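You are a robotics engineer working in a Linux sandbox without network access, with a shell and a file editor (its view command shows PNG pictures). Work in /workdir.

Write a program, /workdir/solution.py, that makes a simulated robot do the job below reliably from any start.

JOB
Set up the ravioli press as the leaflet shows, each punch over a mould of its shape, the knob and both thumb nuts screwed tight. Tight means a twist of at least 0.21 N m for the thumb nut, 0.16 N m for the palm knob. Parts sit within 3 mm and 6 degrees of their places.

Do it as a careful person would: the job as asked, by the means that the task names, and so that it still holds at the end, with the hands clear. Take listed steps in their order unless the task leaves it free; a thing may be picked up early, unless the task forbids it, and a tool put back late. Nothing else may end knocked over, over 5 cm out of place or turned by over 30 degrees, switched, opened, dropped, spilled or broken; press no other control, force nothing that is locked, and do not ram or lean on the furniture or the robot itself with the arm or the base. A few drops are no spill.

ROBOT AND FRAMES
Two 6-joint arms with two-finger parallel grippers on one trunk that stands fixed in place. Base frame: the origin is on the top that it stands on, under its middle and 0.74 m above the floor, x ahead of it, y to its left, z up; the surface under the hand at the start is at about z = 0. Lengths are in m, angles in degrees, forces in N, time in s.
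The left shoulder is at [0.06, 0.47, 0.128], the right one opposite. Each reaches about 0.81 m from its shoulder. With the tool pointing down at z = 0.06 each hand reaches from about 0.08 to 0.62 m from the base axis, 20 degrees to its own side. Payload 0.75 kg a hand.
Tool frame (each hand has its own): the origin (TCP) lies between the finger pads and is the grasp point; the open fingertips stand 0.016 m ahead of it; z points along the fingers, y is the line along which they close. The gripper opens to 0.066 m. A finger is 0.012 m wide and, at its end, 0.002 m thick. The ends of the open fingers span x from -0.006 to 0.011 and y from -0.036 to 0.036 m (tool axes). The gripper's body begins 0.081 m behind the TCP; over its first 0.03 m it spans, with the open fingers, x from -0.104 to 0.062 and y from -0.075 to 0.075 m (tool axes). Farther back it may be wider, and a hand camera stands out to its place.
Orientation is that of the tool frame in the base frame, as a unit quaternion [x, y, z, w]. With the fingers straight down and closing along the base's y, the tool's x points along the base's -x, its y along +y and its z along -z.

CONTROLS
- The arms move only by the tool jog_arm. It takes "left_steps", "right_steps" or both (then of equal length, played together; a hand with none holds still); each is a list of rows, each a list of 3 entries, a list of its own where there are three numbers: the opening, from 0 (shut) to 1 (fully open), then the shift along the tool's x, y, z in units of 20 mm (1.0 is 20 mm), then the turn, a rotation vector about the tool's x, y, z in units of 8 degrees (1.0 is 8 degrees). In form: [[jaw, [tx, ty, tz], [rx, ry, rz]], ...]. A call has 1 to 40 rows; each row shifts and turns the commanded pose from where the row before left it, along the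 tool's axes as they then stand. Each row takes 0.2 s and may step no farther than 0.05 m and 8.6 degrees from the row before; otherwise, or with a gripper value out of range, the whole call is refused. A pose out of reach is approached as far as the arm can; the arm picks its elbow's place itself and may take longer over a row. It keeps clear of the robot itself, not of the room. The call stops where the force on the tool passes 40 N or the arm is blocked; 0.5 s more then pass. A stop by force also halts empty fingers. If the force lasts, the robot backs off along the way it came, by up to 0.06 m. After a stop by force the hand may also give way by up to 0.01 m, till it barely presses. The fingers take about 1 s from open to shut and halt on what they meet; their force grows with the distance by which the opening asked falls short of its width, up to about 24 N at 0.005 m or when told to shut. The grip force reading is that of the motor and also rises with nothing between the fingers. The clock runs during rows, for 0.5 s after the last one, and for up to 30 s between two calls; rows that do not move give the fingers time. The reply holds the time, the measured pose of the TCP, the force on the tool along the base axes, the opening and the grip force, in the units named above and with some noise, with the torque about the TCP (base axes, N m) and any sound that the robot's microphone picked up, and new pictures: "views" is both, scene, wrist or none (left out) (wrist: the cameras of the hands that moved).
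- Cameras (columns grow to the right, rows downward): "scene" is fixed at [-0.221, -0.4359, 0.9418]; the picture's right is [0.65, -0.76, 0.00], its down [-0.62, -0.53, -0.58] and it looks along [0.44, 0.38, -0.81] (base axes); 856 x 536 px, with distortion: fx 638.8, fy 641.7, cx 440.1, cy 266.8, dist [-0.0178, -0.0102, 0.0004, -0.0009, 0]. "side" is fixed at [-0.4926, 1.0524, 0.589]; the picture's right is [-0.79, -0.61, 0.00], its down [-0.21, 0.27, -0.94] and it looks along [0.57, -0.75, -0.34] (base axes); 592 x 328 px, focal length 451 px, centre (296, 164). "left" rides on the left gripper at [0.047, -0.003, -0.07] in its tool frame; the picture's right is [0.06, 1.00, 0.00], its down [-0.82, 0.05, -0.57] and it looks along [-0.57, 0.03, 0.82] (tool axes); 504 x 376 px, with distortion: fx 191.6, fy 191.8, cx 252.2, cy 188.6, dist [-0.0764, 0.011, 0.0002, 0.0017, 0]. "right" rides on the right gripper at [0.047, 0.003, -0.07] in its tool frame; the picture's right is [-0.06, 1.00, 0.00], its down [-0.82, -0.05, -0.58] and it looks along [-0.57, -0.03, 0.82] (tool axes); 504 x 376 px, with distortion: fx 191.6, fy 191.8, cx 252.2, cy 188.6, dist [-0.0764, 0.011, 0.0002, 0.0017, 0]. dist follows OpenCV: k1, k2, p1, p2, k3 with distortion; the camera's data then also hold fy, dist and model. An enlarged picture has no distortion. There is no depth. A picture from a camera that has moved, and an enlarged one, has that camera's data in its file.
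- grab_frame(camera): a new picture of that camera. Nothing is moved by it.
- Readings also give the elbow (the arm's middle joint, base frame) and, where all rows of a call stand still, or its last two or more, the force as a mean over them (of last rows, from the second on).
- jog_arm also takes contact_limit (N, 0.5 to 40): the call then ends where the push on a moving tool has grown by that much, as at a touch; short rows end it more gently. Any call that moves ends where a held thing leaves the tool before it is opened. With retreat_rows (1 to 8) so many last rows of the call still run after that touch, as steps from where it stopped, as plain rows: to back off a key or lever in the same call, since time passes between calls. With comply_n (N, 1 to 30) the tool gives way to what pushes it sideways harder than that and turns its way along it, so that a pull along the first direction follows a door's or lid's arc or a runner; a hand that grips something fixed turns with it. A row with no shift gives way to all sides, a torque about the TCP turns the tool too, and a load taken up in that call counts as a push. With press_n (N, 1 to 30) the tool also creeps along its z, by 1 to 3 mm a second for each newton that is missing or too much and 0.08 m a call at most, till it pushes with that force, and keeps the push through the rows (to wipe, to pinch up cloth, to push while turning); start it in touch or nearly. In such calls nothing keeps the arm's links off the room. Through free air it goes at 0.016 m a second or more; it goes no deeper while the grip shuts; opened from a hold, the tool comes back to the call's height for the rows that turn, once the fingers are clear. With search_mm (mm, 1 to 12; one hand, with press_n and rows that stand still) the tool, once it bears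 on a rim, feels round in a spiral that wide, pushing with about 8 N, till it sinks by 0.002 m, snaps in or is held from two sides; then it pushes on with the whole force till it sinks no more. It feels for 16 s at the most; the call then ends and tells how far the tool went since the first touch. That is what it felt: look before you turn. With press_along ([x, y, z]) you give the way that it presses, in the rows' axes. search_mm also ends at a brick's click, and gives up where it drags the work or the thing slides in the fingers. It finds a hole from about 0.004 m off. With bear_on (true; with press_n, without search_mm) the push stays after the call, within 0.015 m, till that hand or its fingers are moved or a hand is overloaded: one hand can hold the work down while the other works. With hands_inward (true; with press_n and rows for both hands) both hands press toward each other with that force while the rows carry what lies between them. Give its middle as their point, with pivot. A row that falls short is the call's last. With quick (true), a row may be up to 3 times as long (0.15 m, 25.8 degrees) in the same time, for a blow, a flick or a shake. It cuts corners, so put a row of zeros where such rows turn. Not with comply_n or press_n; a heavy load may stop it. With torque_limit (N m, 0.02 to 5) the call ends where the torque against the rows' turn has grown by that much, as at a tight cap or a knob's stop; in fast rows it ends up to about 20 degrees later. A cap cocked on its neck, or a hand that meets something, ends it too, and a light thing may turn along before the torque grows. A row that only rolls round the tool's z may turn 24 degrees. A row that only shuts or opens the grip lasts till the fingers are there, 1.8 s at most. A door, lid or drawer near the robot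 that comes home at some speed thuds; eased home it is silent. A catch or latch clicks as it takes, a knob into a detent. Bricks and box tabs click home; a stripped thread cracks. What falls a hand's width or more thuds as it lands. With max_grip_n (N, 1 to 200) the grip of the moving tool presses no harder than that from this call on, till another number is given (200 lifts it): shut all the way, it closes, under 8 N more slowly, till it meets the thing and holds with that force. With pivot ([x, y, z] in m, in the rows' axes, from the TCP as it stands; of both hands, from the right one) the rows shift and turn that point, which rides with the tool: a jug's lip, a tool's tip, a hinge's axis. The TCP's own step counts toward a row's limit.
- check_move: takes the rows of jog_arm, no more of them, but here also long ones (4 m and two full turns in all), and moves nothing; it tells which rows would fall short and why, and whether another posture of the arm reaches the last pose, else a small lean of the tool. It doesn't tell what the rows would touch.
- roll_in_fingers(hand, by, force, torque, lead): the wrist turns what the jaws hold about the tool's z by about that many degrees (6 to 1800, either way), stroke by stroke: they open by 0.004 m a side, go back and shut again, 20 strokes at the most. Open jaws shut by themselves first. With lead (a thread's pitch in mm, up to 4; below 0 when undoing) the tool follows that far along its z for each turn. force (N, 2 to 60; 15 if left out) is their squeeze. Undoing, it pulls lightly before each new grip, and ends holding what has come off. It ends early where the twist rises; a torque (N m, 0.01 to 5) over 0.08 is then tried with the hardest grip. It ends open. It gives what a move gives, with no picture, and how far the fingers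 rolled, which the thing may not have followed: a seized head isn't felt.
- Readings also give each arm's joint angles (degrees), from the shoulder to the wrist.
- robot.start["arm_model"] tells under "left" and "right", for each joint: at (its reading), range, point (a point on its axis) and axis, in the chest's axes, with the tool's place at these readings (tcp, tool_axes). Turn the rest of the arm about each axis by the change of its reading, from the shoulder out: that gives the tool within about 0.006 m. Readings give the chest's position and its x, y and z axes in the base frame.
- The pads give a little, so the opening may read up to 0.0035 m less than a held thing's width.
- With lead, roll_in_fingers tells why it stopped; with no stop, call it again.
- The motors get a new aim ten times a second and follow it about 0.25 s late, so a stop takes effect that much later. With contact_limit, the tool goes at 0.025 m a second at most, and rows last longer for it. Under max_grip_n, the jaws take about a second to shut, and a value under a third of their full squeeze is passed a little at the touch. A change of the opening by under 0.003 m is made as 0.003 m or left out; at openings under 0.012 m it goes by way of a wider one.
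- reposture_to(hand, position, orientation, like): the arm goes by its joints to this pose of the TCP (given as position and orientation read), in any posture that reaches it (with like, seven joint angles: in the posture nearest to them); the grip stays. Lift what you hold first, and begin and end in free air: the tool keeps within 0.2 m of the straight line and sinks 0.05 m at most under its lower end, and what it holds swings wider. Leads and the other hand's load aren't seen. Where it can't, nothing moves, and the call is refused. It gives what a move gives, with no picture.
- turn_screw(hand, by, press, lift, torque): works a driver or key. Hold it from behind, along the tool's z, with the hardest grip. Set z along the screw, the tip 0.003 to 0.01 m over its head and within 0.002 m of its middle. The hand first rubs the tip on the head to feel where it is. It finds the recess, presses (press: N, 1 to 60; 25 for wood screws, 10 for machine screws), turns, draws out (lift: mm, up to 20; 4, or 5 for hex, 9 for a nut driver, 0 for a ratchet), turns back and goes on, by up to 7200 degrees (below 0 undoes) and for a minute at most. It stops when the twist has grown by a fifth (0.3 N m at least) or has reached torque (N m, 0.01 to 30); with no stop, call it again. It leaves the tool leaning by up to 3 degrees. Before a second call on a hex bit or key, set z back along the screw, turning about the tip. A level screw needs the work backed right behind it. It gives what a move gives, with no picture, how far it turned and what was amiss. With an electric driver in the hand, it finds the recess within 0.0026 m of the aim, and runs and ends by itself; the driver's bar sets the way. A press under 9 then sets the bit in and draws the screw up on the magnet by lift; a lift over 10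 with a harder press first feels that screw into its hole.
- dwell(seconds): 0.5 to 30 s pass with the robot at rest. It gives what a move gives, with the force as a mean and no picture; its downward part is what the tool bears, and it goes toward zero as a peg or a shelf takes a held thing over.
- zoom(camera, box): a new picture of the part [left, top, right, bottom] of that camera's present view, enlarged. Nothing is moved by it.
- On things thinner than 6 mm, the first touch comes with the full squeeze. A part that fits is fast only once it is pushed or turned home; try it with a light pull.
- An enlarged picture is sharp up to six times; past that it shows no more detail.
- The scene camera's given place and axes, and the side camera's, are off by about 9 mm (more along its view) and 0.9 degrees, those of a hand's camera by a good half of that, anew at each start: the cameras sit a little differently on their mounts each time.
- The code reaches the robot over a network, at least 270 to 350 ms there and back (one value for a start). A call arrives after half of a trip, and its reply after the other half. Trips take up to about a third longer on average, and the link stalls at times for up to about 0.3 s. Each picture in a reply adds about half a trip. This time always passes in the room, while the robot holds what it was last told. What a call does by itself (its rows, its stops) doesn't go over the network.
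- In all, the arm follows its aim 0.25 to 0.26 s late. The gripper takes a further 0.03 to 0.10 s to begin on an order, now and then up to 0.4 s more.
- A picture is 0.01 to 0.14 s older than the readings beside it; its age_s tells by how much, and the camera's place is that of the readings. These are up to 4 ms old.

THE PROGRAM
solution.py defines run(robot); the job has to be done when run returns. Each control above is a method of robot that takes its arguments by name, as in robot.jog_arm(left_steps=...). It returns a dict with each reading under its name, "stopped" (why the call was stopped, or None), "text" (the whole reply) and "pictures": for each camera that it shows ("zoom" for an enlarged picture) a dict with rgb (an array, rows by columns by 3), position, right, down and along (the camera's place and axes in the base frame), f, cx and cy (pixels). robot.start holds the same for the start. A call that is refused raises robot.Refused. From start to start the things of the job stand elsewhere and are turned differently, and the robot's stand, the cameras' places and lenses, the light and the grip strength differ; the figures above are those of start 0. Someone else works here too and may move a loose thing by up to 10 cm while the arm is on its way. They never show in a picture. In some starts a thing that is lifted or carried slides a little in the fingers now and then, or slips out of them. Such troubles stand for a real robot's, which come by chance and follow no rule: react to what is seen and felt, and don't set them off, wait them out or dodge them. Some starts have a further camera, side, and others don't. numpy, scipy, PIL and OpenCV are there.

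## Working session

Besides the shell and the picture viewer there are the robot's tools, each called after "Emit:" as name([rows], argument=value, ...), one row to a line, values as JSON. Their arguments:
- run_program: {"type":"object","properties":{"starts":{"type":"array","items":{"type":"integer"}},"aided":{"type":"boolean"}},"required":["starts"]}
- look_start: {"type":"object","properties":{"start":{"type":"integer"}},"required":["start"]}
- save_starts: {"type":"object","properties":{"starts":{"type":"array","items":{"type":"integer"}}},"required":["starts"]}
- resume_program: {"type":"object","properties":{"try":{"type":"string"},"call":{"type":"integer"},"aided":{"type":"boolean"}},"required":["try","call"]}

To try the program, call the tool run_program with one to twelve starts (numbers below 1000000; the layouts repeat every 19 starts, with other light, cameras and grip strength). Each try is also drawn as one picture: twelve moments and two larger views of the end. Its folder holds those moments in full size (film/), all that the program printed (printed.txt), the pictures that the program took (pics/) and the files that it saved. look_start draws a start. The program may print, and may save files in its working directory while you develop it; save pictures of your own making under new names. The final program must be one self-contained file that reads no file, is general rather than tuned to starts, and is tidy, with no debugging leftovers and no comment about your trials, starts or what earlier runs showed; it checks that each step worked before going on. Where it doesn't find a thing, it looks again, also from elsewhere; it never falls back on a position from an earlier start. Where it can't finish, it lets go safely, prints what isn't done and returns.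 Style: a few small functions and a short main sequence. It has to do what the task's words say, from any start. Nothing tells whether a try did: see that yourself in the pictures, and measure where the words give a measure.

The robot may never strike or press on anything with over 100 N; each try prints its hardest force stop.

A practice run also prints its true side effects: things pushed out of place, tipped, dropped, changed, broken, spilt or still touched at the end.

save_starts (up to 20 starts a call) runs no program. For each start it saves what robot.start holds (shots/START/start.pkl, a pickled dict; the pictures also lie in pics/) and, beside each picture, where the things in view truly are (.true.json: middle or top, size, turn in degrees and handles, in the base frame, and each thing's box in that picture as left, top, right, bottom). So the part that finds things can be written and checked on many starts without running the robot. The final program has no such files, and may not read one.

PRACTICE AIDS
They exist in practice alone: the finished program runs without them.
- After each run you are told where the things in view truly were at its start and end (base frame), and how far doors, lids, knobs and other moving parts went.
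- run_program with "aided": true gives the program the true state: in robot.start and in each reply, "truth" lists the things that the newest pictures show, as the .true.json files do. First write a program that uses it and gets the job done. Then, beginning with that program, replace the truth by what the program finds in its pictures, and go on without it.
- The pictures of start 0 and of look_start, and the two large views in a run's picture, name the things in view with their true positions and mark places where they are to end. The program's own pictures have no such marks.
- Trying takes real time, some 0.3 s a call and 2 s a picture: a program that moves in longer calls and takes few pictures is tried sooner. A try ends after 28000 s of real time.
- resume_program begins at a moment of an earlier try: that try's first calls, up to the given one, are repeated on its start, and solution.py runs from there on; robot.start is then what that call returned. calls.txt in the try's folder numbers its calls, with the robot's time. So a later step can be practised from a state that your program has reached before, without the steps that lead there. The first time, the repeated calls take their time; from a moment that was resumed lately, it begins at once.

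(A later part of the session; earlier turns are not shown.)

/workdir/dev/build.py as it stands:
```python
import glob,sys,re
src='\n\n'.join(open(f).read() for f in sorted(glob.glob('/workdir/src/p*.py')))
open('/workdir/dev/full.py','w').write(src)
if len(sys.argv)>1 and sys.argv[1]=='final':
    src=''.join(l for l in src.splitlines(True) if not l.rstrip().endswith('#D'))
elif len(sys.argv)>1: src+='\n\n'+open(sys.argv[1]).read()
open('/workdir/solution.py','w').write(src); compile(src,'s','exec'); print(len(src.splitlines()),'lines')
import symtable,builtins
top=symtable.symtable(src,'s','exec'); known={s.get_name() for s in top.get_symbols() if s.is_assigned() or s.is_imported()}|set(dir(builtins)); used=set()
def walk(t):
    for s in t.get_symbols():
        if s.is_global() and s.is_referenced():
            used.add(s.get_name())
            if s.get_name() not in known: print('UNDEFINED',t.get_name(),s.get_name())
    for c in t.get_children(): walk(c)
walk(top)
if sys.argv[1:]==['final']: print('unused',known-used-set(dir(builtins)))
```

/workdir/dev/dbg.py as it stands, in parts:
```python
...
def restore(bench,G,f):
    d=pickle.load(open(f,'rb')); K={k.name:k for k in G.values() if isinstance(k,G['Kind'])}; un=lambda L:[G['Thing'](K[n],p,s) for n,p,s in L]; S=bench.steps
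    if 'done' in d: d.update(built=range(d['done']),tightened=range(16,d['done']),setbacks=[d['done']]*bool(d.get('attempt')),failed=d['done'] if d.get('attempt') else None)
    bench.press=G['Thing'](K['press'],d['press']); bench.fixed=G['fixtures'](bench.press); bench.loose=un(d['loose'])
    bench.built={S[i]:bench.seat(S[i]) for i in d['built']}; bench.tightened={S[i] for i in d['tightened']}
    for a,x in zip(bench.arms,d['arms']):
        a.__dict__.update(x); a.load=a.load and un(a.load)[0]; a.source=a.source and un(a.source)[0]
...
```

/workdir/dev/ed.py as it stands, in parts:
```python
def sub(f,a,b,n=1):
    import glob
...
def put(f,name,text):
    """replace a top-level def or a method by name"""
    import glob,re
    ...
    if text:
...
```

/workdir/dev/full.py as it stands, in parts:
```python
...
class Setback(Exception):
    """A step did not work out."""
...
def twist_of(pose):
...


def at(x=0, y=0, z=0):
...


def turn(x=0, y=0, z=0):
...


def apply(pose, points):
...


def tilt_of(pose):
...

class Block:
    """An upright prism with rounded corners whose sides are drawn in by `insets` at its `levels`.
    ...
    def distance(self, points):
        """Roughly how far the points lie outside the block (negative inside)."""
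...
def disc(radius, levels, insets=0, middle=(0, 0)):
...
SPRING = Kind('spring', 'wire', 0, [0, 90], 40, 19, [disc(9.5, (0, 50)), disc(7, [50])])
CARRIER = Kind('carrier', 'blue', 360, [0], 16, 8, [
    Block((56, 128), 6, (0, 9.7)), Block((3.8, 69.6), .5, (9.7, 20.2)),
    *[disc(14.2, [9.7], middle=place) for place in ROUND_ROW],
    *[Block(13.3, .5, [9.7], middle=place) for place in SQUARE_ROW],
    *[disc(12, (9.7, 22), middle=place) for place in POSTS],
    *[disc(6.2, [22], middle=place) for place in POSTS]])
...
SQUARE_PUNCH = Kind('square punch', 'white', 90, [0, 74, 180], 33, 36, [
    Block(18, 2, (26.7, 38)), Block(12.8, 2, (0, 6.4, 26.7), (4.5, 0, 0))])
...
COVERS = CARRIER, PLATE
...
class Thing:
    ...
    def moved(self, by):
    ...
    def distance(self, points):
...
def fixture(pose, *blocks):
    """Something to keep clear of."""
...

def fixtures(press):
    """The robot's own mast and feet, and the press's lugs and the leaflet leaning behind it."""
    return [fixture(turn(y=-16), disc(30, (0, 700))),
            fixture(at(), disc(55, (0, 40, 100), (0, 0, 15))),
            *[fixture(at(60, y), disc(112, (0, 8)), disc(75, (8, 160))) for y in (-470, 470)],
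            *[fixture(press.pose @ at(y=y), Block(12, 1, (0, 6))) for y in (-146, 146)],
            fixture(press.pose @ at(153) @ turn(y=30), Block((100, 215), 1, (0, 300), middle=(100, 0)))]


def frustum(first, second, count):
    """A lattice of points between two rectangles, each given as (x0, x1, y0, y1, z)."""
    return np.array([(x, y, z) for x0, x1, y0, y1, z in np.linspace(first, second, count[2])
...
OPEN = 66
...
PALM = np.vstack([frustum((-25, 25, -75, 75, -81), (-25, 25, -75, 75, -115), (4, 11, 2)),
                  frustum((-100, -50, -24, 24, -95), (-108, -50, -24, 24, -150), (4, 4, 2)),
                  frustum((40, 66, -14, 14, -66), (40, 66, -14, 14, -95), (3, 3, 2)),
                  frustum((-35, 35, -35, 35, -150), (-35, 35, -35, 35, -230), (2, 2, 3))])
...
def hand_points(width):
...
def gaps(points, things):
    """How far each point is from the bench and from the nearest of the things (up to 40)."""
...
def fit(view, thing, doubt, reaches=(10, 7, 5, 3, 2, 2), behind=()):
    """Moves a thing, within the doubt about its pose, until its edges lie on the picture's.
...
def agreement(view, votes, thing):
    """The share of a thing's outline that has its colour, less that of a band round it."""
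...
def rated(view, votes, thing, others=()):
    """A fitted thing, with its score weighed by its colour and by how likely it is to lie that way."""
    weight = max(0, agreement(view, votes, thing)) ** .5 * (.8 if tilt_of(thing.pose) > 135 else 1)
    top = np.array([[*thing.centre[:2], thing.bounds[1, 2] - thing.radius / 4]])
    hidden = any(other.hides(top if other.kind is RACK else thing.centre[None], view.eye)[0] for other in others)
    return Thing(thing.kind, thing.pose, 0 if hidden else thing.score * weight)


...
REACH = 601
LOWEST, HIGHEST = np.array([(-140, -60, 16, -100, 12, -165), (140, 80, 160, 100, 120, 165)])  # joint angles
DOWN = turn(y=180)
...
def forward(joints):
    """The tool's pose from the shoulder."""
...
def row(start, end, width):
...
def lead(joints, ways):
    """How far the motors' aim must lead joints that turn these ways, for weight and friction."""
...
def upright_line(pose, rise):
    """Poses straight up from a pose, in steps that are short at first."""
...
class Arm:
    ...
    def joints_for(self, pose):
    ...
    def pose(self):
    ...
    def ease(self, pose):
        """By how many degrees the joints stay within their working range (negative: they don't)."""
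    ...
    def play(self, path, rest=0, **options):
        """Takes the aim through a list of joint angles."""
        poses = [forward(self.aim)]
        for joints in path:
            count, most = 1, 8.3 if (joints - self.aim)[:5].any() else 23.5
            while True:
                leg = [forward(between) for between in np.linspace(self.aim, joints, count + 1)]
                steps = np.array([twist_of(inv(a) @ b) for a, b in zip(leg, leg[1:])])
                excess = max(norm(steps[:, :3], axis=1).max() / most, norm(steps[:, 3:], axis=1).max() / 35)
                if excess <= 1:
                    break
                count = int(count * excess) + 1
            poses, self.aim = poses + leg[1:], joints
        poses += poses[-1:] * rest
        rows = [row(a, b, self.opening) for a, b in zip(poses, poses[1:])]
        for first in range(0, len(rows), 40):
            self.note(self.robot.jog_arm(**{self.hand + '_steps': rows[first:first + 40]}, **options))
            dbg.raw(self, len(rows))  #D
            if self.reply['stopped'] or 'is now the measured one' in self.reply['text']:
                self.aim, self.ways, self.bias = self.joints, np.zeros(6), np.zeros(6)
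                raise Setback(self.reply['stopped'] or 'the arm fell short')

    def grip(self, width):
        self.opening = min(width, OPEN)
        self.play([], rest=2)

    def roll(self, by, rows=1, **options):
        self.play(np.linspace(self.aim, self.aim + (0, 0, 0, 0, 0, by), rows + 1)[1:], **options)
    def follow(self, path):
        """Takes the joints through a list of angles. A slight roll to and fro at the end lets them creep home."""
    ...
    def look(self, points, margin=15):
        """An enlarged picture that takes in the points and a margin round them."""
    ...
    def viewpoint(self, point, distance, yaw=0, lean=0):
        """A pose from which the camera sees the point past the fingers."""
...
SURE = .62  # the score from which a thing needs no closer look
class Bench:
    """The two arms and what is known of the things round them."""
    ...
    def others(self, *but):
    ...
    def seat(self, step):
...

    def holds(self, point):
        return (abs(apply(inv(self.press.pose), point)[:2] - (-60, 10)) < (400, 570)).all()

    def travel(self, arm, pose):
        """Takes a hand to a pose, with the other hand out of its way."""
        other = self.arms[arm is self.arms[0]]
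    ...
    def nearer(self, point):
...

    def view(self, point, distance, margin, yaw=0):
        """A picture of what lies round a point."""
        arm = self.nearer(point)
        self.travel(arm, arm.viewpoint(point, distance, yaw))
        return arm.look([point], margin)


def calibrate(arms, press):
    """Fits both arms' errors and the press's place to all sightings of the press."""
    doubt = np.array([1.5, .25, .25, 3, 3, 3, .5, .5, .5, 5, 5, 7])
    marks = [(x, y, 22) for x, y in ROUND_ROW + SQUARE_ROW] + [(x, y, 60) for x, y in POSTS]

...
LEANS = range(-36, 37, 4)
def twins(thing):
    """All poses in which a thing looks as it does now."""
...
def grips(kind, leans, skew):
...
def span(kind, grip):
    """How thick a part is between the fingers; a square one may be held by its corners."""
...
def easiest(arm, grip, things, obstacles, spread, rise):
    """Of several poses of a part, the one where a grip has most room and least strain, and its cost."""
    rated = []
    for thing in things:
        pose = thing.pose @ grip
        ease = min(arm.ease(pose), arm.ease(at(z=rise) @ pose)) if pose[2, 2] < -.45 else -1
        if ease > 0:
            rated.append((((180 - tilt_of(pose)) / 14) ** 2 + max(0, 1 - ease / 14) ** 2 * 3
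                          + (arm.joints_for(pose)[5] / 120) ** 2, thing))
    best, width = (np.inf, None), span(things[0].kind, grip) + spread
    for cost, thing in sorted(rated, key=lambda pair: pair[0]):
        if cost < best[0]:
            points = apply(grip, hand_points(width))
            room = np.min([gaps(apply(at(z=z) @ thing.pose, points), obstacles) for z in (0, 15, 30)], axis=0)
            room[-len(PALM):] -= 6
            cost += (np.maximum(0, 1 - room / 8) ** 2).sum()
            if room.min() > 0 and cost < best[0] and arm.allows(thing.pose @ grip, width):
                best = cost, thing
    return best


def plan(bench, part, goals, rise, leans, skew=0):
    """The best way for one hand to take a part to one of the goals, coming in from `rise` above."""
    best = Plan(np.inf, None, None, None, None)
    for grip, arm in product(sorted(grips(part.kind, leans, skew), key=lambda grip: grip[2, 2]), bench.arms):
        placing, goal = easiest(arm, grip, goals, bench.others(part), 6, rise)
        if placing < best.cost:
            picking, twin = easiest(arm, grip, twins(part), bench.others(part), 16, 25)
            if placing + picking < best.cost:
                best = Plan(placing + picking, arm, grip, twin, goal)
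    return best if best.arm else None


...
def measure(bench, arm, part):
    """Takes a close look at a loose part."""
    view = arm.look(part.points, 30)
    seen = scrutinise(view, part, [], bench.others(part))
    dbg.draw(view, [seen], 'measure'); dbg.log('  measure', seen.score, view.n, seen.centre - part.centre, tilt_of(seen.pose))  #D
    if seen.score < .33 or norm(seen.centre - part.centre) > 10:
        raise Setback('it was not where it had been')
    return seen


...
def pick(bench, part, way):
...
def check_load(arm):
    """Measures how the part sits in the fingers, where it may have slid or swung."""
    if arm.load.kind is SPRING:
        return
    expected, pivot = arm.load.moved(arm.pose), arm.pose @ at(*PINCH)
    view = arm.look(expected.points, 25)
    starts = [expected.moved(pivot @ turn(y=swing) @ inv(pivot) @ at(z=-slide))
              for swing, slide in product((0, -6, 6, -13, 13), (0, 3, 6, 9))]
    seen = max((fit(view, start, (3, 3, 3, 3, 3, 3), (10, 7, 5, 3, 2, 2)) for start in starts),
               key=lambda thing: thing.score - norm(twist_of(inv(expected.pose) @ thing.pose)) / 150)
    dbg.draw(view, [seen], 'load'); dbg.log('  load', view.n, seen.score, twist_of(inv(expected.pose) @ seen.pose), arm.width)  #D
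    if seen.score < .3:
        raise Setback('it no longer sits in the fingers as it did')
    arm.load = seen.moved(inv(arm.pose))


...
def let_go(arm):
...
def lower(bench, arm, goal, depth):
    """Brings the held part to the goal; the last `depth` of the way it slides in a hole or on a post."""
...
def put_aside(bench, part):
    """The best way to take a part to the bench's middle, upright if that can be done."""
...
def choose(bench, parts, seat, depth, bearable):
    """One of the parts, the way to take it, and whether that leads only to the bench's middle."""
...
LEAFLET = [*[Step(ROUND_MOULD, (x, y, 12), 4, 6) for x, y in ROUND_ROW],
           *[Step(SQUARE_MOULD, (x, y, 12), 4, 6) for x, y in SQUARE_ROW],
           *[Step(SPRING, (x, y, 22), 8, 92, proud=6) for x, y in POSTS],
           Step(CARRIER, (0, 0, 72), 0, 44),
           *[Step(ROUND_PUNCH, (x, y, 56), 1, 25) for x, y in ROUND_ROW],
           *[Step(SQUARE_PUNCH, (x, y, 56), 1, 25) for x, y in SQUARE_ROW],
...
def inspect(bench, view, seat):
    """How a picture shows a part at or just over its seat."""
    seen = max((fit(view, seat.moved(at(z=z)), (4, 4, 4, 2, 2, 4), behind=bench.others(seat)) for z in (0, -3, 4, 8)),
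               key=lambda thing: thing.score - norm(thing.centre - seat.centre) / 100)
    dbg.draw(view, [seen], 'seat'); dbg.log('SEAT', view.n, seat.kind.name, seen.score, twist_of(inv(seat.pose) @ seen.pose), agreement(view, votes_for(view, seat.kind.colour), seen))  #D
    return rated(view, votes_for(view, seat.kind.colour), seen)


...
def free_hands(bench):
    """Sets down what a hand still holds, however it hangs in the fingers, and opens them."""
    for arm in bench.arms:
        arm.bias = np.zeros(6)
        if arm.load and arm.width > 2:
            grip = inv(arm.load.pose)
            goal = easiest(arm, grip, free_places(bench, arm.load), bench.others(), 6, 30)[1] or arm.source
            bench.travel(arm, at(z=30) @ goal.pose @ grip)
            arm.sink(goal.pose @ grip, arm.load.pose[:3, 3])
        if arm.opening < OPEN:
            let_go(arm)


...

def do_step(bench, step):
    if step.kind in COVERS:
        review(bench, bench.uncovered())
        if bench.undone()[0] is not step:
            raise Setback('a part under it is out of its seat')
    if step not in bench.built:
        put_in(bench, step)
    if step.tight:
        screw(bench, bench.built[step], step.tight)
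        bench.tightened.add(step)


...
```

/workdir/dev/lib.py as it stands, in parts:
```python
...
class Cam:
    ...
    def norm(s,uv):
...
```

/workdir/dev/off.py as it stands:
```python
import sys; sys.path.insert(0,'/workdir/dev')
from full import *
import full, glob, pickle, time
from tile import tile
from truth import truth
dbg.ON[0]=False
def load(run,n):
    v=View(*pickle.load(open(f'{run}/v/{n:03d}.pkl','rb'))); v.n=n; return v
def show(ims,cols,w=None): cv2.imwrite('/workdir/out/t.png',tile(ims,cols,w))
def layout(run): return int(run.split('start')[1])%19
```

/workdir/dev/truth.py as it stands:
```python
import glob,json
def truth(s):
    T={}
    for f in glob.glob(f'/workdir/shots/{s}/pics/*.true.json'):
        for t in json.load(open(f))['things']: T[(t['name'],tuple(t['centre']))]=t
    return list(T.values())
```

```bash
cd /workdir && python dev/sm.py runs/023_start115 755 771 'settle|found|NEW' | cut -c1-420 | tail -14; grep -A0 '^\[76[5-9] ' runs/023_start115/log.txt | grep '!!NEW' | cut -c1-900;  awk '$1>=760 && $1<=776' runs/023_start115/raw.txt | awk '{printf "%d %d n%d aim",$1,$2,$3; for(i=4;i<=9;i++)printf " %.0f",$i; printf " j"; for(i=10;i<=15;i++)printf " %.0f",$i; print ""}'; grep -E '^ *(76[5-9]|77[0-1])\b' runs/023_start115/calls.txt | cut -c1-250
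```

```text
759 travel left 339.47 [423.9 151.2 159.5] [-42.5 37.0 55.4 2.2 87.9 19.3]
760 !! jog_arm None | left hand out of reach, approached as far as the arm can: row 4 (row 4: joint 5 at its end (1 is at the shoulder); short by 0.01 m and 5.0 degrees) left joints allow a turn about the tool's z of: [70.0, -270.0]
761 !! jog_arm None | left hand out of reach, approached as far as the arm can: row 1 (row 1: joint 5 at its end (1 is at the shoulder); short by 0.02 m and 6.0 degrees) left joints allow a turn about the tool's z of: [80.0, -270.0]
762 SEAT 206 round punch 0.00 [0.0 0.0 0.0 0.0 0.0 0.0] 0.00
762 travel left 159.47 [429.1 168.1 159.5] [-40.6 35.5 57.9 2.2 87.0 -48.8 ]
764 SEAT 207 round punch 0.00 [0.0 0.0 0.0 0.0 0.0 0.0] 0.00
764 travel left 159.29 [417.7 55.5 159.3] [-50.5 54.5 25.3 2.2 99.6 -119.1]
766 SEAT 208 round punch 0.00 [0.0 0.0 0.0 0.0 0.0 0.0] 0.00
766 travel left 160.46 [418.0 31.6 160.5] [-52.1 56.6 21.2 2.3 97.5 19.3]
768 SEAT 209 round punch 0.00 [0.0 0.0 0.0 0.0 0.0 0.0] 0.00
768 travel left 339.82 [426.9 46.1 159.8] [-50.4 55.7 23.1 2.2 97.6 -49.0]
769 !! jog_arm None | left hand out of reach, approached as far as the arm can: row 5 (row 5: joint 5 at its end (1 is at the shoulder); short by 0.02 m and 4.0 degrees) left joints allow a turn about the tool's z of: [50.0, -290.0]
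771 SEAT 210 round punch 0.00 [0.0 0.0 0.0 0.0 0.0 0.0] 0.00
771 travel left 159.47 [417.0 116.6 159.5] [-46.0 41.5 48.1 2.2 90.8 -119.0]
[769 1178s] !!NEW jog_arm {'left hand out of reach, approached as far as the arm can': 'row 5 (row 5: joint 5 at its end (1 is at the shoulder); short by 0.022 m and 4.0 degrees)'}
760 1 n59 aim -42 36 56 2 88 19 j -95 33 22 4 126 96
761 1 n59 aim -42 36 56 2 88 19 j -95 33 21 4 126 96
763 1 n12 aim -41 36 58 2 87 -49 j -94 36 21 6 124 28
765 1 n11 aim -50 55 26 2 99 -119 j -107 18 49 4 114 -48
767 1 n20 aim -52 57 21 2 97 19 j -109 16 51 -1 113 88
769 1 n57 aim -50 54 23 2 98 -49 j -109 -4 59 -0 125 119
770 1 n57 aim -50 54 23 2 98 -49 j -127 -18 96 -2 104 84
772 1 n12 aim -46 42 48 2 91 -119 j -127 -10 93 2 95 12
774 1 n20 aim -48 49 36 2 96 19 j -129 -14 96 2 95 149
776 1 n12 aim -46 46 40 2 94 -49 j -130 -12 95 2 95 78
765 1679.4 s jog_arm
766 1679.7 s zoom
767 1684.8 s jog_arm
768 1685.3 s zoom
769 1687.5 s jog_arm
770 1691.7 s jog_arm
771 1692.0 s zoom
```

```bash
cd /workdir && awk '$2==1 && $1>=700 && $1<=760' runs/023_start115/raw.txt | awk '{printf "%d %d n%d aim",$1,$2,$3; for(i=4;i<=9;i++)printf " %.0f",$i; printf " j"; for(i=10;i<=15;i++)printf " %.0f",$i; print ""}' | tail -12;  python dev/sm.py runs/023_start115 735 759 'settle|found|NEW' | cut -c1-330 | tail -22
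```

```text
740 1 n14 aim -62 5 78 2 98 -27 j -62 4 79 3 98 -27
742 1 n8 aim -59 35 36 2 109 -24 j -59 35 37 2 108 -24
744 1 n8 aim -38 21 56 2 102 -4 j -38 23 55 2 103 -3
746 1 n11 aim -1 7 75 2 98 34 j -0 8 74 1 98 35
748 1 n9 aim -8 42 25 2 114 27 j -8 43 23 2 114 27
750 1 n18 aim -43 29 53 2 98 105 j -42 31 53 2 98 105
752 1 n15 aim 8 18 85 2 77 105 j 8 20 84 1 77 106
754 1 n51 aim -116 20 83 2 78 105 j -117 19 68 3 95 104
755 1 n51 aim -116 20 83 2 78 105 j -116 20 84 3 78 105
757 1 n64 aim -41 31 64 2 85 -119 j -102 27 36 4 118 62
758 1 n64 aim -41 31 64 2 85 -119 j -102 27 36 4 118 62
760 1 n59 aim -42 36 56 2 88 19 j -95 33 22 4 126 96
735 travel left 220.00 [76.6 342.1 273.7] [-83.9 -31.3 104.9 2.2 106.7 -49.0]
737 travel left 220.00 [226.6 472.1 273.7] [-0.6 -24.2 101.3 2.2 103.2 34.4]
739 travel left 220.00 [216.6 192.1 273.7] [-61.9 4.1 78.1 2.2 98.1 -27.0]
741 travel left 220.00 [306.6 82.1 273.7] [-58.8 34.9 36.6 2.2 108.8 -23.9]
743 travel left 220.00 [386.6 222.1 273.7] [-38.5 22.5 55.4 2.2 102.5 -3.6]
745 travel left 220.00 [396.6 472.1 273.7] [-0.9 7.5 74.4 2.2 98.5 34.0]
747 travel left 220.00 [536.6 412.1 273.7] [-8.2 41.9 24.9 2.2 113.5 26.7 ]
749 travel left 220.00 [398.6 173.1 231.3] [-42.5 30.0 52.7 2.2 97.7 104.8]
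751 SEARCH 202 round punch [402.0 178.0 101.0] t1 0.47; round punch [413.0 172.0 101.0] t1 0.37;
751 travel left 149.42 [444.2 532.1 149.4] [7.9 18.6 84.7 2.2 77.1 104.7 ]
753 SEARCH 203 round punch [442.0 538.0 19.0] t0 0.22; round punch [449.0 539.0 20.0] t75 0.39;
753 travel left 331.97 [-103.2 111.2 152.0] [-115.7 19.4 83.0 2.2 77.9 104.8]
756 SEARCH 204 round punch [-97.0 110.0 20.0] t74 0.21; round punch [-127.0 135.0 20.0] t74 0.17;
756 SAVED 756 1658.40 11
756 travel left 339.47 [415.1 178.7 159.5] [-40.6 31.8 63.8 2.2 84.8 -118.9]
757 !! jog_arm None | left hand out of reach, approached as far as the arm can: row 20 (row 20: the arm would meet the robot's body; short by 0.01 m and 6.0 degrees) left joints allow a turn about the tool's z of: [110.0, 0.0]
758 !! jog_arm None | left hand out of reach, approached as far as the arm can: row 1 (row 1: the arm would meet the robot's body; short by 0.01 m and 8.0 degrees) left joints allow a turn about the tool's z of: [110.0, 0.0]
759 SEAT 205 round punch 0.00 [0.0 0.0 0.0 0.0 0.0 0.0] 0.00
759 travel left 339.47 [423.9 151.2 159.5] [-42.5 37.0 55.4 2.2 87.9 19.3]
```

```bash
cd /workdir && for r in runs/023_* runs/021_* runs/022*; do echo $r; grep '!!NEW.*out of reach' $r/log.txt | sed -E 's/^\[([0-9]+) .*: ([^:;(]*)[;(].*short by ([0-9.]+) m and ([0-9.]+).*/\1 \2 \3/' | head -6 | tr '\n' '|'; echo; done; python - <<'E'
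import sys; sys.path.insert(0,'/workdir/dev')
from truth import truth
import numpy as np
P=np.array([t['centre'] for s in range(19) for t in truth(s) if any(k in t['name'] for k in('mould','punch','spring','carrier','plate'))])
print(P.min(0),P.max(0)); print(sorted(P[:,0].round(3))[:12])
E
```

```text
runs/023_start114

runs/023_start115
757 the arm would meet the robot's body 0.011|758 the arm would meet the robot's body 0.016|760 joint 5 at its end  0.013|761 joint 5 at its end  0.029|769 joint 5 at its end  0.022|780 joint 6 at its end  0.002|
runs/023_start117

runs/023_start118

runs/023_start122
777 the arm would meet the robot's body 0.019|778 the arm would meet the robot's body 0.018|780 joint 5 at its end  0.023|783 the arm would meet the robot's body 0.034|788 the arm would meet the robot's body 0.004|790 the arm would meet the robot's body 0.033|
runs/023_start125

runs/023_start130
550 the arm would meet the robot's body 0.012|560 the arm is stretched 0.009|577 the arm is stretched 0.008|578 the arm is stretched 0.009|581 the arm is stretched 0.024|
runs/023_start131

runs/021_start102

runs/021_start104

runs/021_start112

runs/021_start95

runs/022_start112

[ 0.034 -0.482  0.01 ] [0.662 0.503 0.025]
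[np.float64(0.034), np.float64(0.052), np.float64(0.06), np.float64(0.071), np.float64(0.072), np.float64(0.073), np.float64(0.076), np.float64(0.076), np.float64(0.081), np.float64(0.094), np.float64(0.098), np.float64(0.098)]
```

```bash
cd /workdir && python dev/sm.py runs/023_start130 517 562 'settle|found|NEW' | cut -c1-200; python dev/sm.py runs/023_start130 709 740 'settle|found|NEW|sink' | cut -c1-200; awk '$1>=547 && $1<=552' runs/023_start130/raw.txt | awk '{printf "%d %d n%d aim",$1,$2,$3; for(i=4;i<=9;i++)printf " %.0f",$i; printf " j"; for(i=10;i<=15;i++)printf " %.0f",$i; print ""}'
```

```text
517 SEAT 117 round punch 0.98 [0.1 0.0 -0.0 -0.1 -0.7 -0.5] 0.91
517 SAVED 517 1191.10 11
549 plan round punch [85.4 -344.2 18.9] 0.56 ((12.19), 'right', 28)
549 travel right 90.00 [89.5 -337.0 77.1 ] [70.3 -2.3 129.3 5.6 81.9 6.2]
550 !! jog_arm None | right hand out of reach, approached as far as the arm can: row 19 (row 19: the arm would meet the robot's body; short by 0.01 m and 1.0 degrees) right joints allow a turn about t
551 measure 0.99 118 [-0.2 -1.1 -1.9] 0.80
558 grip 36.90 [0.0 -0.4 -0.4 0.7 -0.5 0.2]
559 travel right 166.38 [408.1 58.9 151.4] [60.5 56.0 28.6 -13.6 73.0 -150.8]
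560 !! jog_arm None | right hand out of reach, approached as far as the arm can: row 27 (row 27: the arm is stretched; short by 0.00 m and 3.0 degrees) right joints allow a turn about the tool's z of:
561 load 119 1.00 [-0.2 -0.0 0.0 -0.3 0.7 0.5] 36.90
562 drift 120 0.12 [0.0 -0.0 0.0 -1.5 0.1 0.5]
709 SEAT 151 square punch 1.00 [0.1 -0.1 0.3 -0.2 -0.6 -0.7] 0.98
709 SAVED 709 1555.10 13
709 plan square punch [418.2 -305.1 19.3] 1.02 ((14.18), 'right', 4)
709 travel right 165.00 [418.2 -301.5 80.1] [26.1 25.0 90.0 -1.9 67.9 -65.4]
711 measure 0.56 152 [-0.6 -0.8 0.2] 0.83
719 grip 35.10 [0.4 -0.2 -0.4 0.1 1.0 0.5]
720 travel right 183.32 [349.0 0.6 153.3] [59.1 54.0 27.5 -2.1 97.4 -124.2]
722 load 153 1.00 [-0.6 2.5 0.3 -0.3 -0.4 -5.4] 35.10
723 drift 154 0.76 [0.0 -0.0 0.1 -0.9 0.3 0.2]
740 SEAT 155 square punch 0.98 [-0.0 0.1 0.3 -0.6 0.6 -0.1] 0.93
740 SAVED 740 1617.20 14
740 plan square punch [469.5 -33.8 19.0] 0.96 None
740 SETBACK square punch no hand can get at it
740 travel right 220.00 [300.0 -500.0 280.0] [-7.5 -10.1 90.5 0.9 100.9 -10.1]
550 -1 n25 aim 71 -4 134 6 79 6 j 70 -4 129 5 83 8
552 -1 n5 aim 71 0 136 6 74 5 j 70 -1 131 5 78 6
```

```bash
cd /workdir && cat > dev/st.py <<'E'
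"""offline bench from a saved state"""
from off import *
class Robot:
    class Refused(Exception): pass
    start=pickle.load(open('/workdir/shots/0/start.pkl','rb'))
    def check_move(s,**o): return {'text':'every row is in reach'}
def state(f):
    b=Bench(Robot(),LEAFLET); dbg.restore(b,vars(full),f); return b
E
cd dev; cat > x.py <<'E'
from st import *
b=state('../runs/023_start130/s/740.pkl')
for t in b.loose: print(t.kind.name,t.centre,twist_of(t.pose)[:3])
p=[t for t in b.loose if t.kind is SQUARE_PUNCH][0]
for skew in (0,45):
  for tw in twins(p):
    out=[]
    for lean,g in zip(LEANS,grips(p.kind,LEANS,skew)):
        pts=apply(g,hand_points(span(p.kind,g)+16))
        room=np.min([gaps(apply(at(z=z)@tw.pose,pts),b.others(p)) for z in (0,15,30)],axis=0); room[-len(PALM):]-=6
        out.append('%d:%.0f/%.0f,%.0f'%(lean,room.min(),*[a.ease(tw.pose@g) for a in b.arms]))
    print(skew,round(twist_of(tw.pose)[2]),' '.join(out[::2]))
E
python x.py
```

```text
tray [ 324.15 -553.86   12.68] [ 3.06 -0.46  0.05]
top plate [455.63 299.49  18.19] [ -0.88  -0.44 176.21]
square punch [469.5  -33.81  19.01] [ 0.96 -0.08  6.22]
rack [ 448.8  -304.52   13.68] [-0.48  1.32 -0.15]
knob [294.19  33.9   18.66] [ 0.02 -0.99 -0.  ]
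thumb nut [ 234.6  -407.75    8.1 ] [-0.52 -0.24  0.23]
thumb nut [ 335.93 -166.4     7.89] [-0.31 -0.39 -0.05]
0 6 -36:-9/1,30 -28:-10/-2,28 -20:-9/-2,24 -12:-4/-2,19 -4:1/-2,2 4:7/-2,-1 12:2/-2,-1 20:-16/-2,-1 28:-38/-2,-1 36:-60/-2,-1
0 96 -36:-5/-2,27 -28:-5/-2,25 -20:-5/-2,22 -12:-4/-2,17 -4:-6/-2,1 4:-5/-2,-1 12:-6/-2,-1 20:-10/1,-1 28:-8/17,-1 36:-10/21,-1
0 -174 -36:-6/-2,-1 -28:8/-2,-1 -20:10/-2,-1 -12:10/-2,-1 -4:3/-2,-1 4:-2/-2,7 12:-3/-2,20 20:-5/-2,25 28:-10/-2,28 36:-11/3,30
0 -84 -36:-9/21,-1 -28:-10/16,-1 -20:-8/-2,-1 -12:-4/-2,-1 -4:-4/-2,-1 4:-5/-2,5 12:-4/-2,19 20:-5/-2,23 28:-5/-2,25 36:-4/-2,27
45 6 -36:-8/-2,14 -28:-11/-2,28 -20:-7/-2,28 -12:-5/-2,22 -4:-6/-2,5 4:-5/-2,-1 12:-4/-2,-1 20:-5/-2,-1 28:-5/-2,-1 36:-14/-2,-5
45 96 -36:2/-6,-1 -28:-2/-2,-1 -20:-4/-2,-1 -12:-4/-2,-1 -4:-7/-2,-1 4:-10/-2,-1 12:-8/-2,-1 20:-6/1,-1 28:-9/4,-1 36:-10/11,-1
45 -174 -36:-4/-2,-7 -28:-5/-2,-8 -20:-5/-2,-8 -12:-4/-2,-8 -4:-5/-2,-8 4:-5/-2,-7 12:-5/-2,-7 20:-5/-2,-5 28:-7/-2,-3 36:-11/-2,1
45 -84 -36:-10/25,-1 -28:-9/20,-1 -20:-10/7,-1 -12:-10/-2,-1 -4:-9/-2,-1 4:-4/-2,-1 12:-4/-2,-1 20:-3/-2,-1 28:-17/-2,-1 36:-37/-6,-1
```

```bash
cd /workdir && rm -rf src_v2 && cp -r src src_v2 && cat > /tmp/e1.py <<'E'
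import sys; sys.path.insert(0,'/workdir/dev')
from ed import *
# A
sub(7,"(x, y, 56), 1, 25)","(x, y, 56), 9, 17)",0)
sub(6,"bench.others(part), 6, rise)","bench.others(part), 9, rise)")
sub(7,"bench.others(), 6, 30)","bench.others(), 9, 30)")
# B
put(2,'fixtures','''
def fixtures(press):
    """The robot's own mast and feet; the press's lugs; the leaflets and the wall behind the press."""
    leaflet = Block((100, 215), 1, (0, 300), middle=(100, 0))
    return [fixture(turn(y=-16), disc(30, (0, 700))),
            fixture(at(), disc(55, (0, 40, 100), (0, 0, 15))),
            *[fixture(at(60, y), disc(112, (0, 8)), disc(75, (8, 160))) for y in (-470, 470)],
            *[fixture(press.pose @ at(y=y), Block(12, 1, (0, 6))) for y in (-146, 146)],
            *[fixture(press.pose @ at(153, y) @ turn(y=30), leaflet) for y in (0, -875)],
            fixture(press.pose @ at(465), Block((100, 1200), 1, (0, 900)))]
''')
# D
put(4,'allows','''
    def allows(self, path, width):
        """Whether the robot, which keeps clear of itself, would go through these joint angles."""
        poses = [forward(joints) for joints in [self.aim, *path]]
        rows = [row(a, b, min(width, OPEN)) for a, b in zip(poses, poses[1:])]
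        return 'every row is in reach' in self.robot.check_move(**{self.hand + '_steps': rows})['text']

    def clears_foot(self, pose, width):
        """Whether the hand may come this near to the arm's own foot, and a little nearer."""
        inward = (self.shoulder - pose)[:2, 3]
        return norm(inward) > 270 or self.allows([*np.linspace(self.aim, self.joints_for(at(z=80) @ pose), 4),
                                                  self.joints_for(at(*6 * inward / norm(inward)) @ pose)], width)
''')
sub(6,"arm.allows(thing.pose @ grip, width)","arm.clears_foot(thing.pose @ grip, width)")
sub(4,'''                raise Setback(self.reply['stopped'] or 'the arm fell short')
''','''                raise Setback(self.reply['stopped'] or 'the arm fell short')
            fell_short = fell_short or 'out of reach' in self.reply['text']
        if fell_short:  # the robot has gone on from as far as it came
            astray, self.aim = self.aim - self.joints, self.joints + lead(self.joints, self.ways) + self.bias
            if norm(astray) > 12:
                raise Setback('the arm fell short')
''')
sub(4,"        for first in range(0, len(rows), 40):\n","        fell_short = False\n        for first in range(0, len(rows), 40):\n")
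sub(4,"(-140, -60, 16, -100, 12, -165)","(-140, -60, 20, -100, 12, -165)")
put(5,'cross','''
    def crowding(self, arm, poses):
        """How much too near the hand and its load come to the bench and to the things, in these poses."""
        points = np.vstack([hand_points(arm.opening or arm.width), *([arm.load.points] if arm.load else [])])
        rooms = [min(there[:, 2].min() - 30, gaps(there, self.others()).min())
                 for there in (apply(pose, points) for pose in poses)]
        return norm(np.maximum(0, 24 - np.array(rooms)))

    def cross(self, arm, pose):
        """Takes a hand up, across and down to a pose, no higher and no farther back than it must go."""
        arm.aim, arm.bias = arm.aim - arm.bias / 2, arm.bias / 2  # in part the bias is a drift of the aim
        best = np.inf, None
        for limit, height in product((900, 450), np.arange(np.clip(pose[2, 3], 90, 220), 340, 15)):
            up, down = (upright_line(end, max(0, height - end[2, 3])) for end in (arm.pose, pose))
            back = [at(limit - top[0, 3]) @ top for top in (up[-1], down[-1]) if top[0, 3] > limit]
            path = np.clip([arm.joints_for(step) for step in up + back + down[::-1]], LOWEST - 3, HIGHEST + 3)
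            tops = path[len(up) - 1:][:len(back) + 2]
            across = np.vstack([np.linspace(a, b, 24) for a, b in zip(tops, tops[1:])])
            crowding = self.crowding(arm, map(arm.pose_at, across))
            if crowding < best[0] - 2 and not arm.allows(across[::2], arm.opening):
                crowding += 100
            if crowding < best[0] - 2:
                best = crowding, path
            if best[0] < 2:
                break
        dbg.log(' travel', arm.hand, limit, height, best[0], pose[:3, 3], arm.joints_for(pose))  #D
        arm.follow(best[1][1:])
''')
put(5,'view','''
    def view(self, point, distance, margin, yaw=0):
        """A picture of what lies round a point, from another side or farther off if the hand has no room."""
        arm = self.nearer(point)
        for farther, aside in product((0, 50, 100), (0, 50, -50, 100, -100)):
            pose = arm.viewpoint(point, distance + farther, yaw + aside)
            if arm.ease(pose) > 0 and self.crowding(arm, [pose]) < 2 and arm.clears_foot(pose, OPEN):
                self.travel(arm, pose)
                break
        return arm.look([point], margin)
''')
put(5,'holds','''
    def holds(self, point):
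        x, y, _ = apply(inv(self.press.pose), point)
        return point[0] > -20 and x < 350 and abs(y - 10) < 570
''')
# E, G
sub(6,"norm(seen.centre - part.centre) > 10:","norm(seen.centre - part.centre) > (20 if seen.score > SURE else 10):")
sub(6,"    if seen.score < .3:\n","    if seen.score < .22:\n")
# H
sub(7,'''    seen = max((fit(view, seat.moved(at(z=z)), (4, 4, 4, 2, 2, 4), behind=bench.others(seat)) for z in (0, -3, 4, 8)),
               key=lambda thing: thing.score - norm(thing.centre - seat.centre) / 100)
''','''    seen = max((fit(view, seat.moved(at(z=z)), (tilt, tilt, 4, 2, 2, 4), behind=bench.others(seat))
                for z, tilt in product((0, -3, 4, 8), (.3, 4))),
               key=lambda thing: thing.score - (norm(thing.centre - seat.centre) + tilt_of(thing.pose)) / 100)
''')
# I
sub(3,"    weight = max(0, agreement(view, votes, thing)) ** .5 * (.8 if tilt_of(thing.pose) > 135 else 1)\n",
"    unlikely = tilt_of(thing.pose) > (45 if thing.kind is SPRING else 135)\n    weight = max(0, agreement(view, votes, thing)) ** .5 * (.8 if unlikely else 1)\n")
# C
put(6,'fetch','''
def set_down(bench, way):
    """Lays the held part on the bench."""
    lower(bench, way.arm, way.goal, 0)
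    bench.loose.append(way.arm.load.moved(way.arm.pose))
    let_go(way.arm)


def fetch(bench, seat, depth):
    """Picks up a part for a seat, by way of the bench's middle if it must be gripped anew."""
    parts = [thing for thing in bench.loose if thing.kind is seat.kind]
    for bearable in (16, np.inf, np.inf, np.inf):
        part, way, aside = choose(bench, parts, seat, depth, bearable)
        if aside: dbg.log('relay', way.goal.centre, tilt_of(way.goal.pose), way.cost, way.arm.hand, 180 - tilt_of(way.grip))  #D
        pick(bench, part, way)
        if not aside:
            return way
        set_down(bench, way)
        parts = bench.loose[-1:]
    raise Setback('it could not be set upright')
''')
sub(7,'''def do_step(bench, step):
    if step.kind in COVERS:
''','''def clear_behind(bench):
    """Brings forward the parts between the press and the leaflet, which the carrier would shut off."""
    for part in [thing for thing in bench.loose if thing.kind.pinch and thing.kind not in COVERS]:
        x, y, _ = apply(inv(bench.press.pose), part.centre)
        way = 0 < x < 125 and abs(y) < 120 and put_aside(bench, part)
        if way:
            dbg.log('relay', way.goal.centre, tilt_of(way.goal.pose), way.cost, way.arm.hand, 180 - tilt_of(way.grip), part.kind.name, x, y)  #D
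            pick(bench, part, way)
            set_down(bench, way)


def do_step(bench, step):
    if step.kind is CARRIER:
        clear_behind(bench)
    if step.kind in COVERS:
''')
E
python /tmp/e1.py && python dev/build.py && cd dev && cat > x.py <<'E'
from st import *
import re
L={}
for r in sorted(glob.glob('../runs/02*')):
    S=sorted(glob.glob(r+'/s/*.pkl'),key=lambda f:int(re.findall(r'(\d+)\.pkl',f)[0]))
    if not S: continue
    d=pickle.load(open(S[0],'rb'))
    if len(d['loose'])>=21 or layout(r) not in L: L[layout(r)]=S[0]
for k in sorted(L):
    b=state(L[k]); print(k,L[k],len(b.loose),[(t.kind.name,apply(inv(b.press.pose),t.centre)[:2].round().tolist()) for t in b.loose if b.press.distance(t.points).min()<45])
E
python x.py
```

```text
1268 lines
0 ../runs/023_start114/s/62.pkl 21 [('round mould', [-118.0, -75.0]), ('round punch', [96.0, -188.0]), ('square punch', [114.0, -80.0]), ('round punch', [47.0, -188.0]), ('thumb nut', [112.0, 52.0]), ('thumb nut', [-115.0, -162.0]), ('spring', [98.0, 167.0])]
1 ../runs/023_start115/s/70.pkl 21 [('round mould', [46.0, -165.0]), ('square punch', [-91.0, -47.0]), ('round punch', [-104.0, -128.0]), ('thumb nut', [87.0, 148.0]), ('spring', [104.0, 43.0])]
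2 ../runs/020_start97/s/59.pkl 21 [('square punch', [48.0, -170.0]), ('knob', [92.0, -41.0]), ('spring', [107.0, 54.0]), ('thumb nut', [114.0, -130.0])]
3 ../runs/023_start117/s/63.pkl 21 [('round mould', [-51.0, -174.0]), ('square punch', [73.0, -153.0]), ('thumb nut', [101.0, -51.0]), ('spring', [57.0, 174.0])]
4 ../runs/023_start118/s/63.pkl 21 [('square mould', [-134.0, -66.0]), ('round mould', [109.0, -154.0]), ('square punch', [114.0, -49.0]), ('round punch', [56.0, -154.0]), ('thumb nut', [-123.0, 46.0]), ('knob', [89.0, 52.0])]
5 ../runs/020_start100/s/58.pkl 21 [('carrier', [-88.0, 301.0]), ('round mould', [-108.0, -130.0]), ('square punch', [87.0, -75.0]), ('square punch', [85.0, -134.0])]
6 ../runs/020_start101/s/59.pkl 22 [('round mould', [-48.0, -167.0]), ('round punch', [60.0, -156.0]), ('spring', [-74.0, 156.0])]
7 ../runs/021_start102/s/63.pkl 21 [('square punch', [-88.0, -4.0]), ('knob', [99.0, -133.0])]
8 ../runs/023_start122/s/63.pkl 21 [('round mould', [98.0, -133.0]), ('square mould', [-40.0, -205.0]), ('square punch', [100.0, -59.0]), ('knob', [98.0, 30.0]), ('spring', [116.0, 98.0])]
9 ../runs/021_start104/s/59.pkl 21 [('top plate', [73.0, 294.0]), ('round mould', [-73.0, -194.0]), ('round mould', [15.0, -181.0]), ('square punch', [105.0, -163.0]), ('square punch', [-130.0, -23.0]), ('spring', [-118.0, -129.0])]
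10 ../runs/020_start105/s/59.pkl 21 [('square mould', [-121.0, 24.0]), ('round punch', [91.0, -156.0]), ('thumb nut', [-123.0, -50.0]), ('thumb nut', [110.0, 52.0]), ('spring', [-107.0, -140.0]), ('spring', [49.0, -139.0])]
11 ../runs/023_start125/s/63.pkl 21 [('round mould', [-72.0, -192.0]), ('square mould', [105.0, -64.0]), ('round punch', [107.0, -183.0]), ('square punch', [41.0, -180.0]), ('thumb nut', [-110.0, 161.0]), ('spring', [-29.0, 178.0]), ('spring', [-100.0, -1.0])]
16 ../runs/023_start130/s/66.pkl 21 [('top plate', [72.0, 299.0]), ('square punch', [85.0, -34.0]), ('round punch', [84.0, -91.0]), ('square punch', [62.0, -168.0]), ('knob', [-88.0, 33.0]), ('thumb nut', [-48.0, -167.0]), ('spring', [-109.0, 133.0])]
17 ../runs/023_start131/s/63.pkl 21 [('top plate', [69.0, 291.0]), ('round mould', [99.0, -77.0]), ('square mould', [-135.0, -56.0]), ('square punch', [38.0, -165.0]), ('knob', [-52.0, -156.0]), ('spring', [119.0, 12.0])]
```

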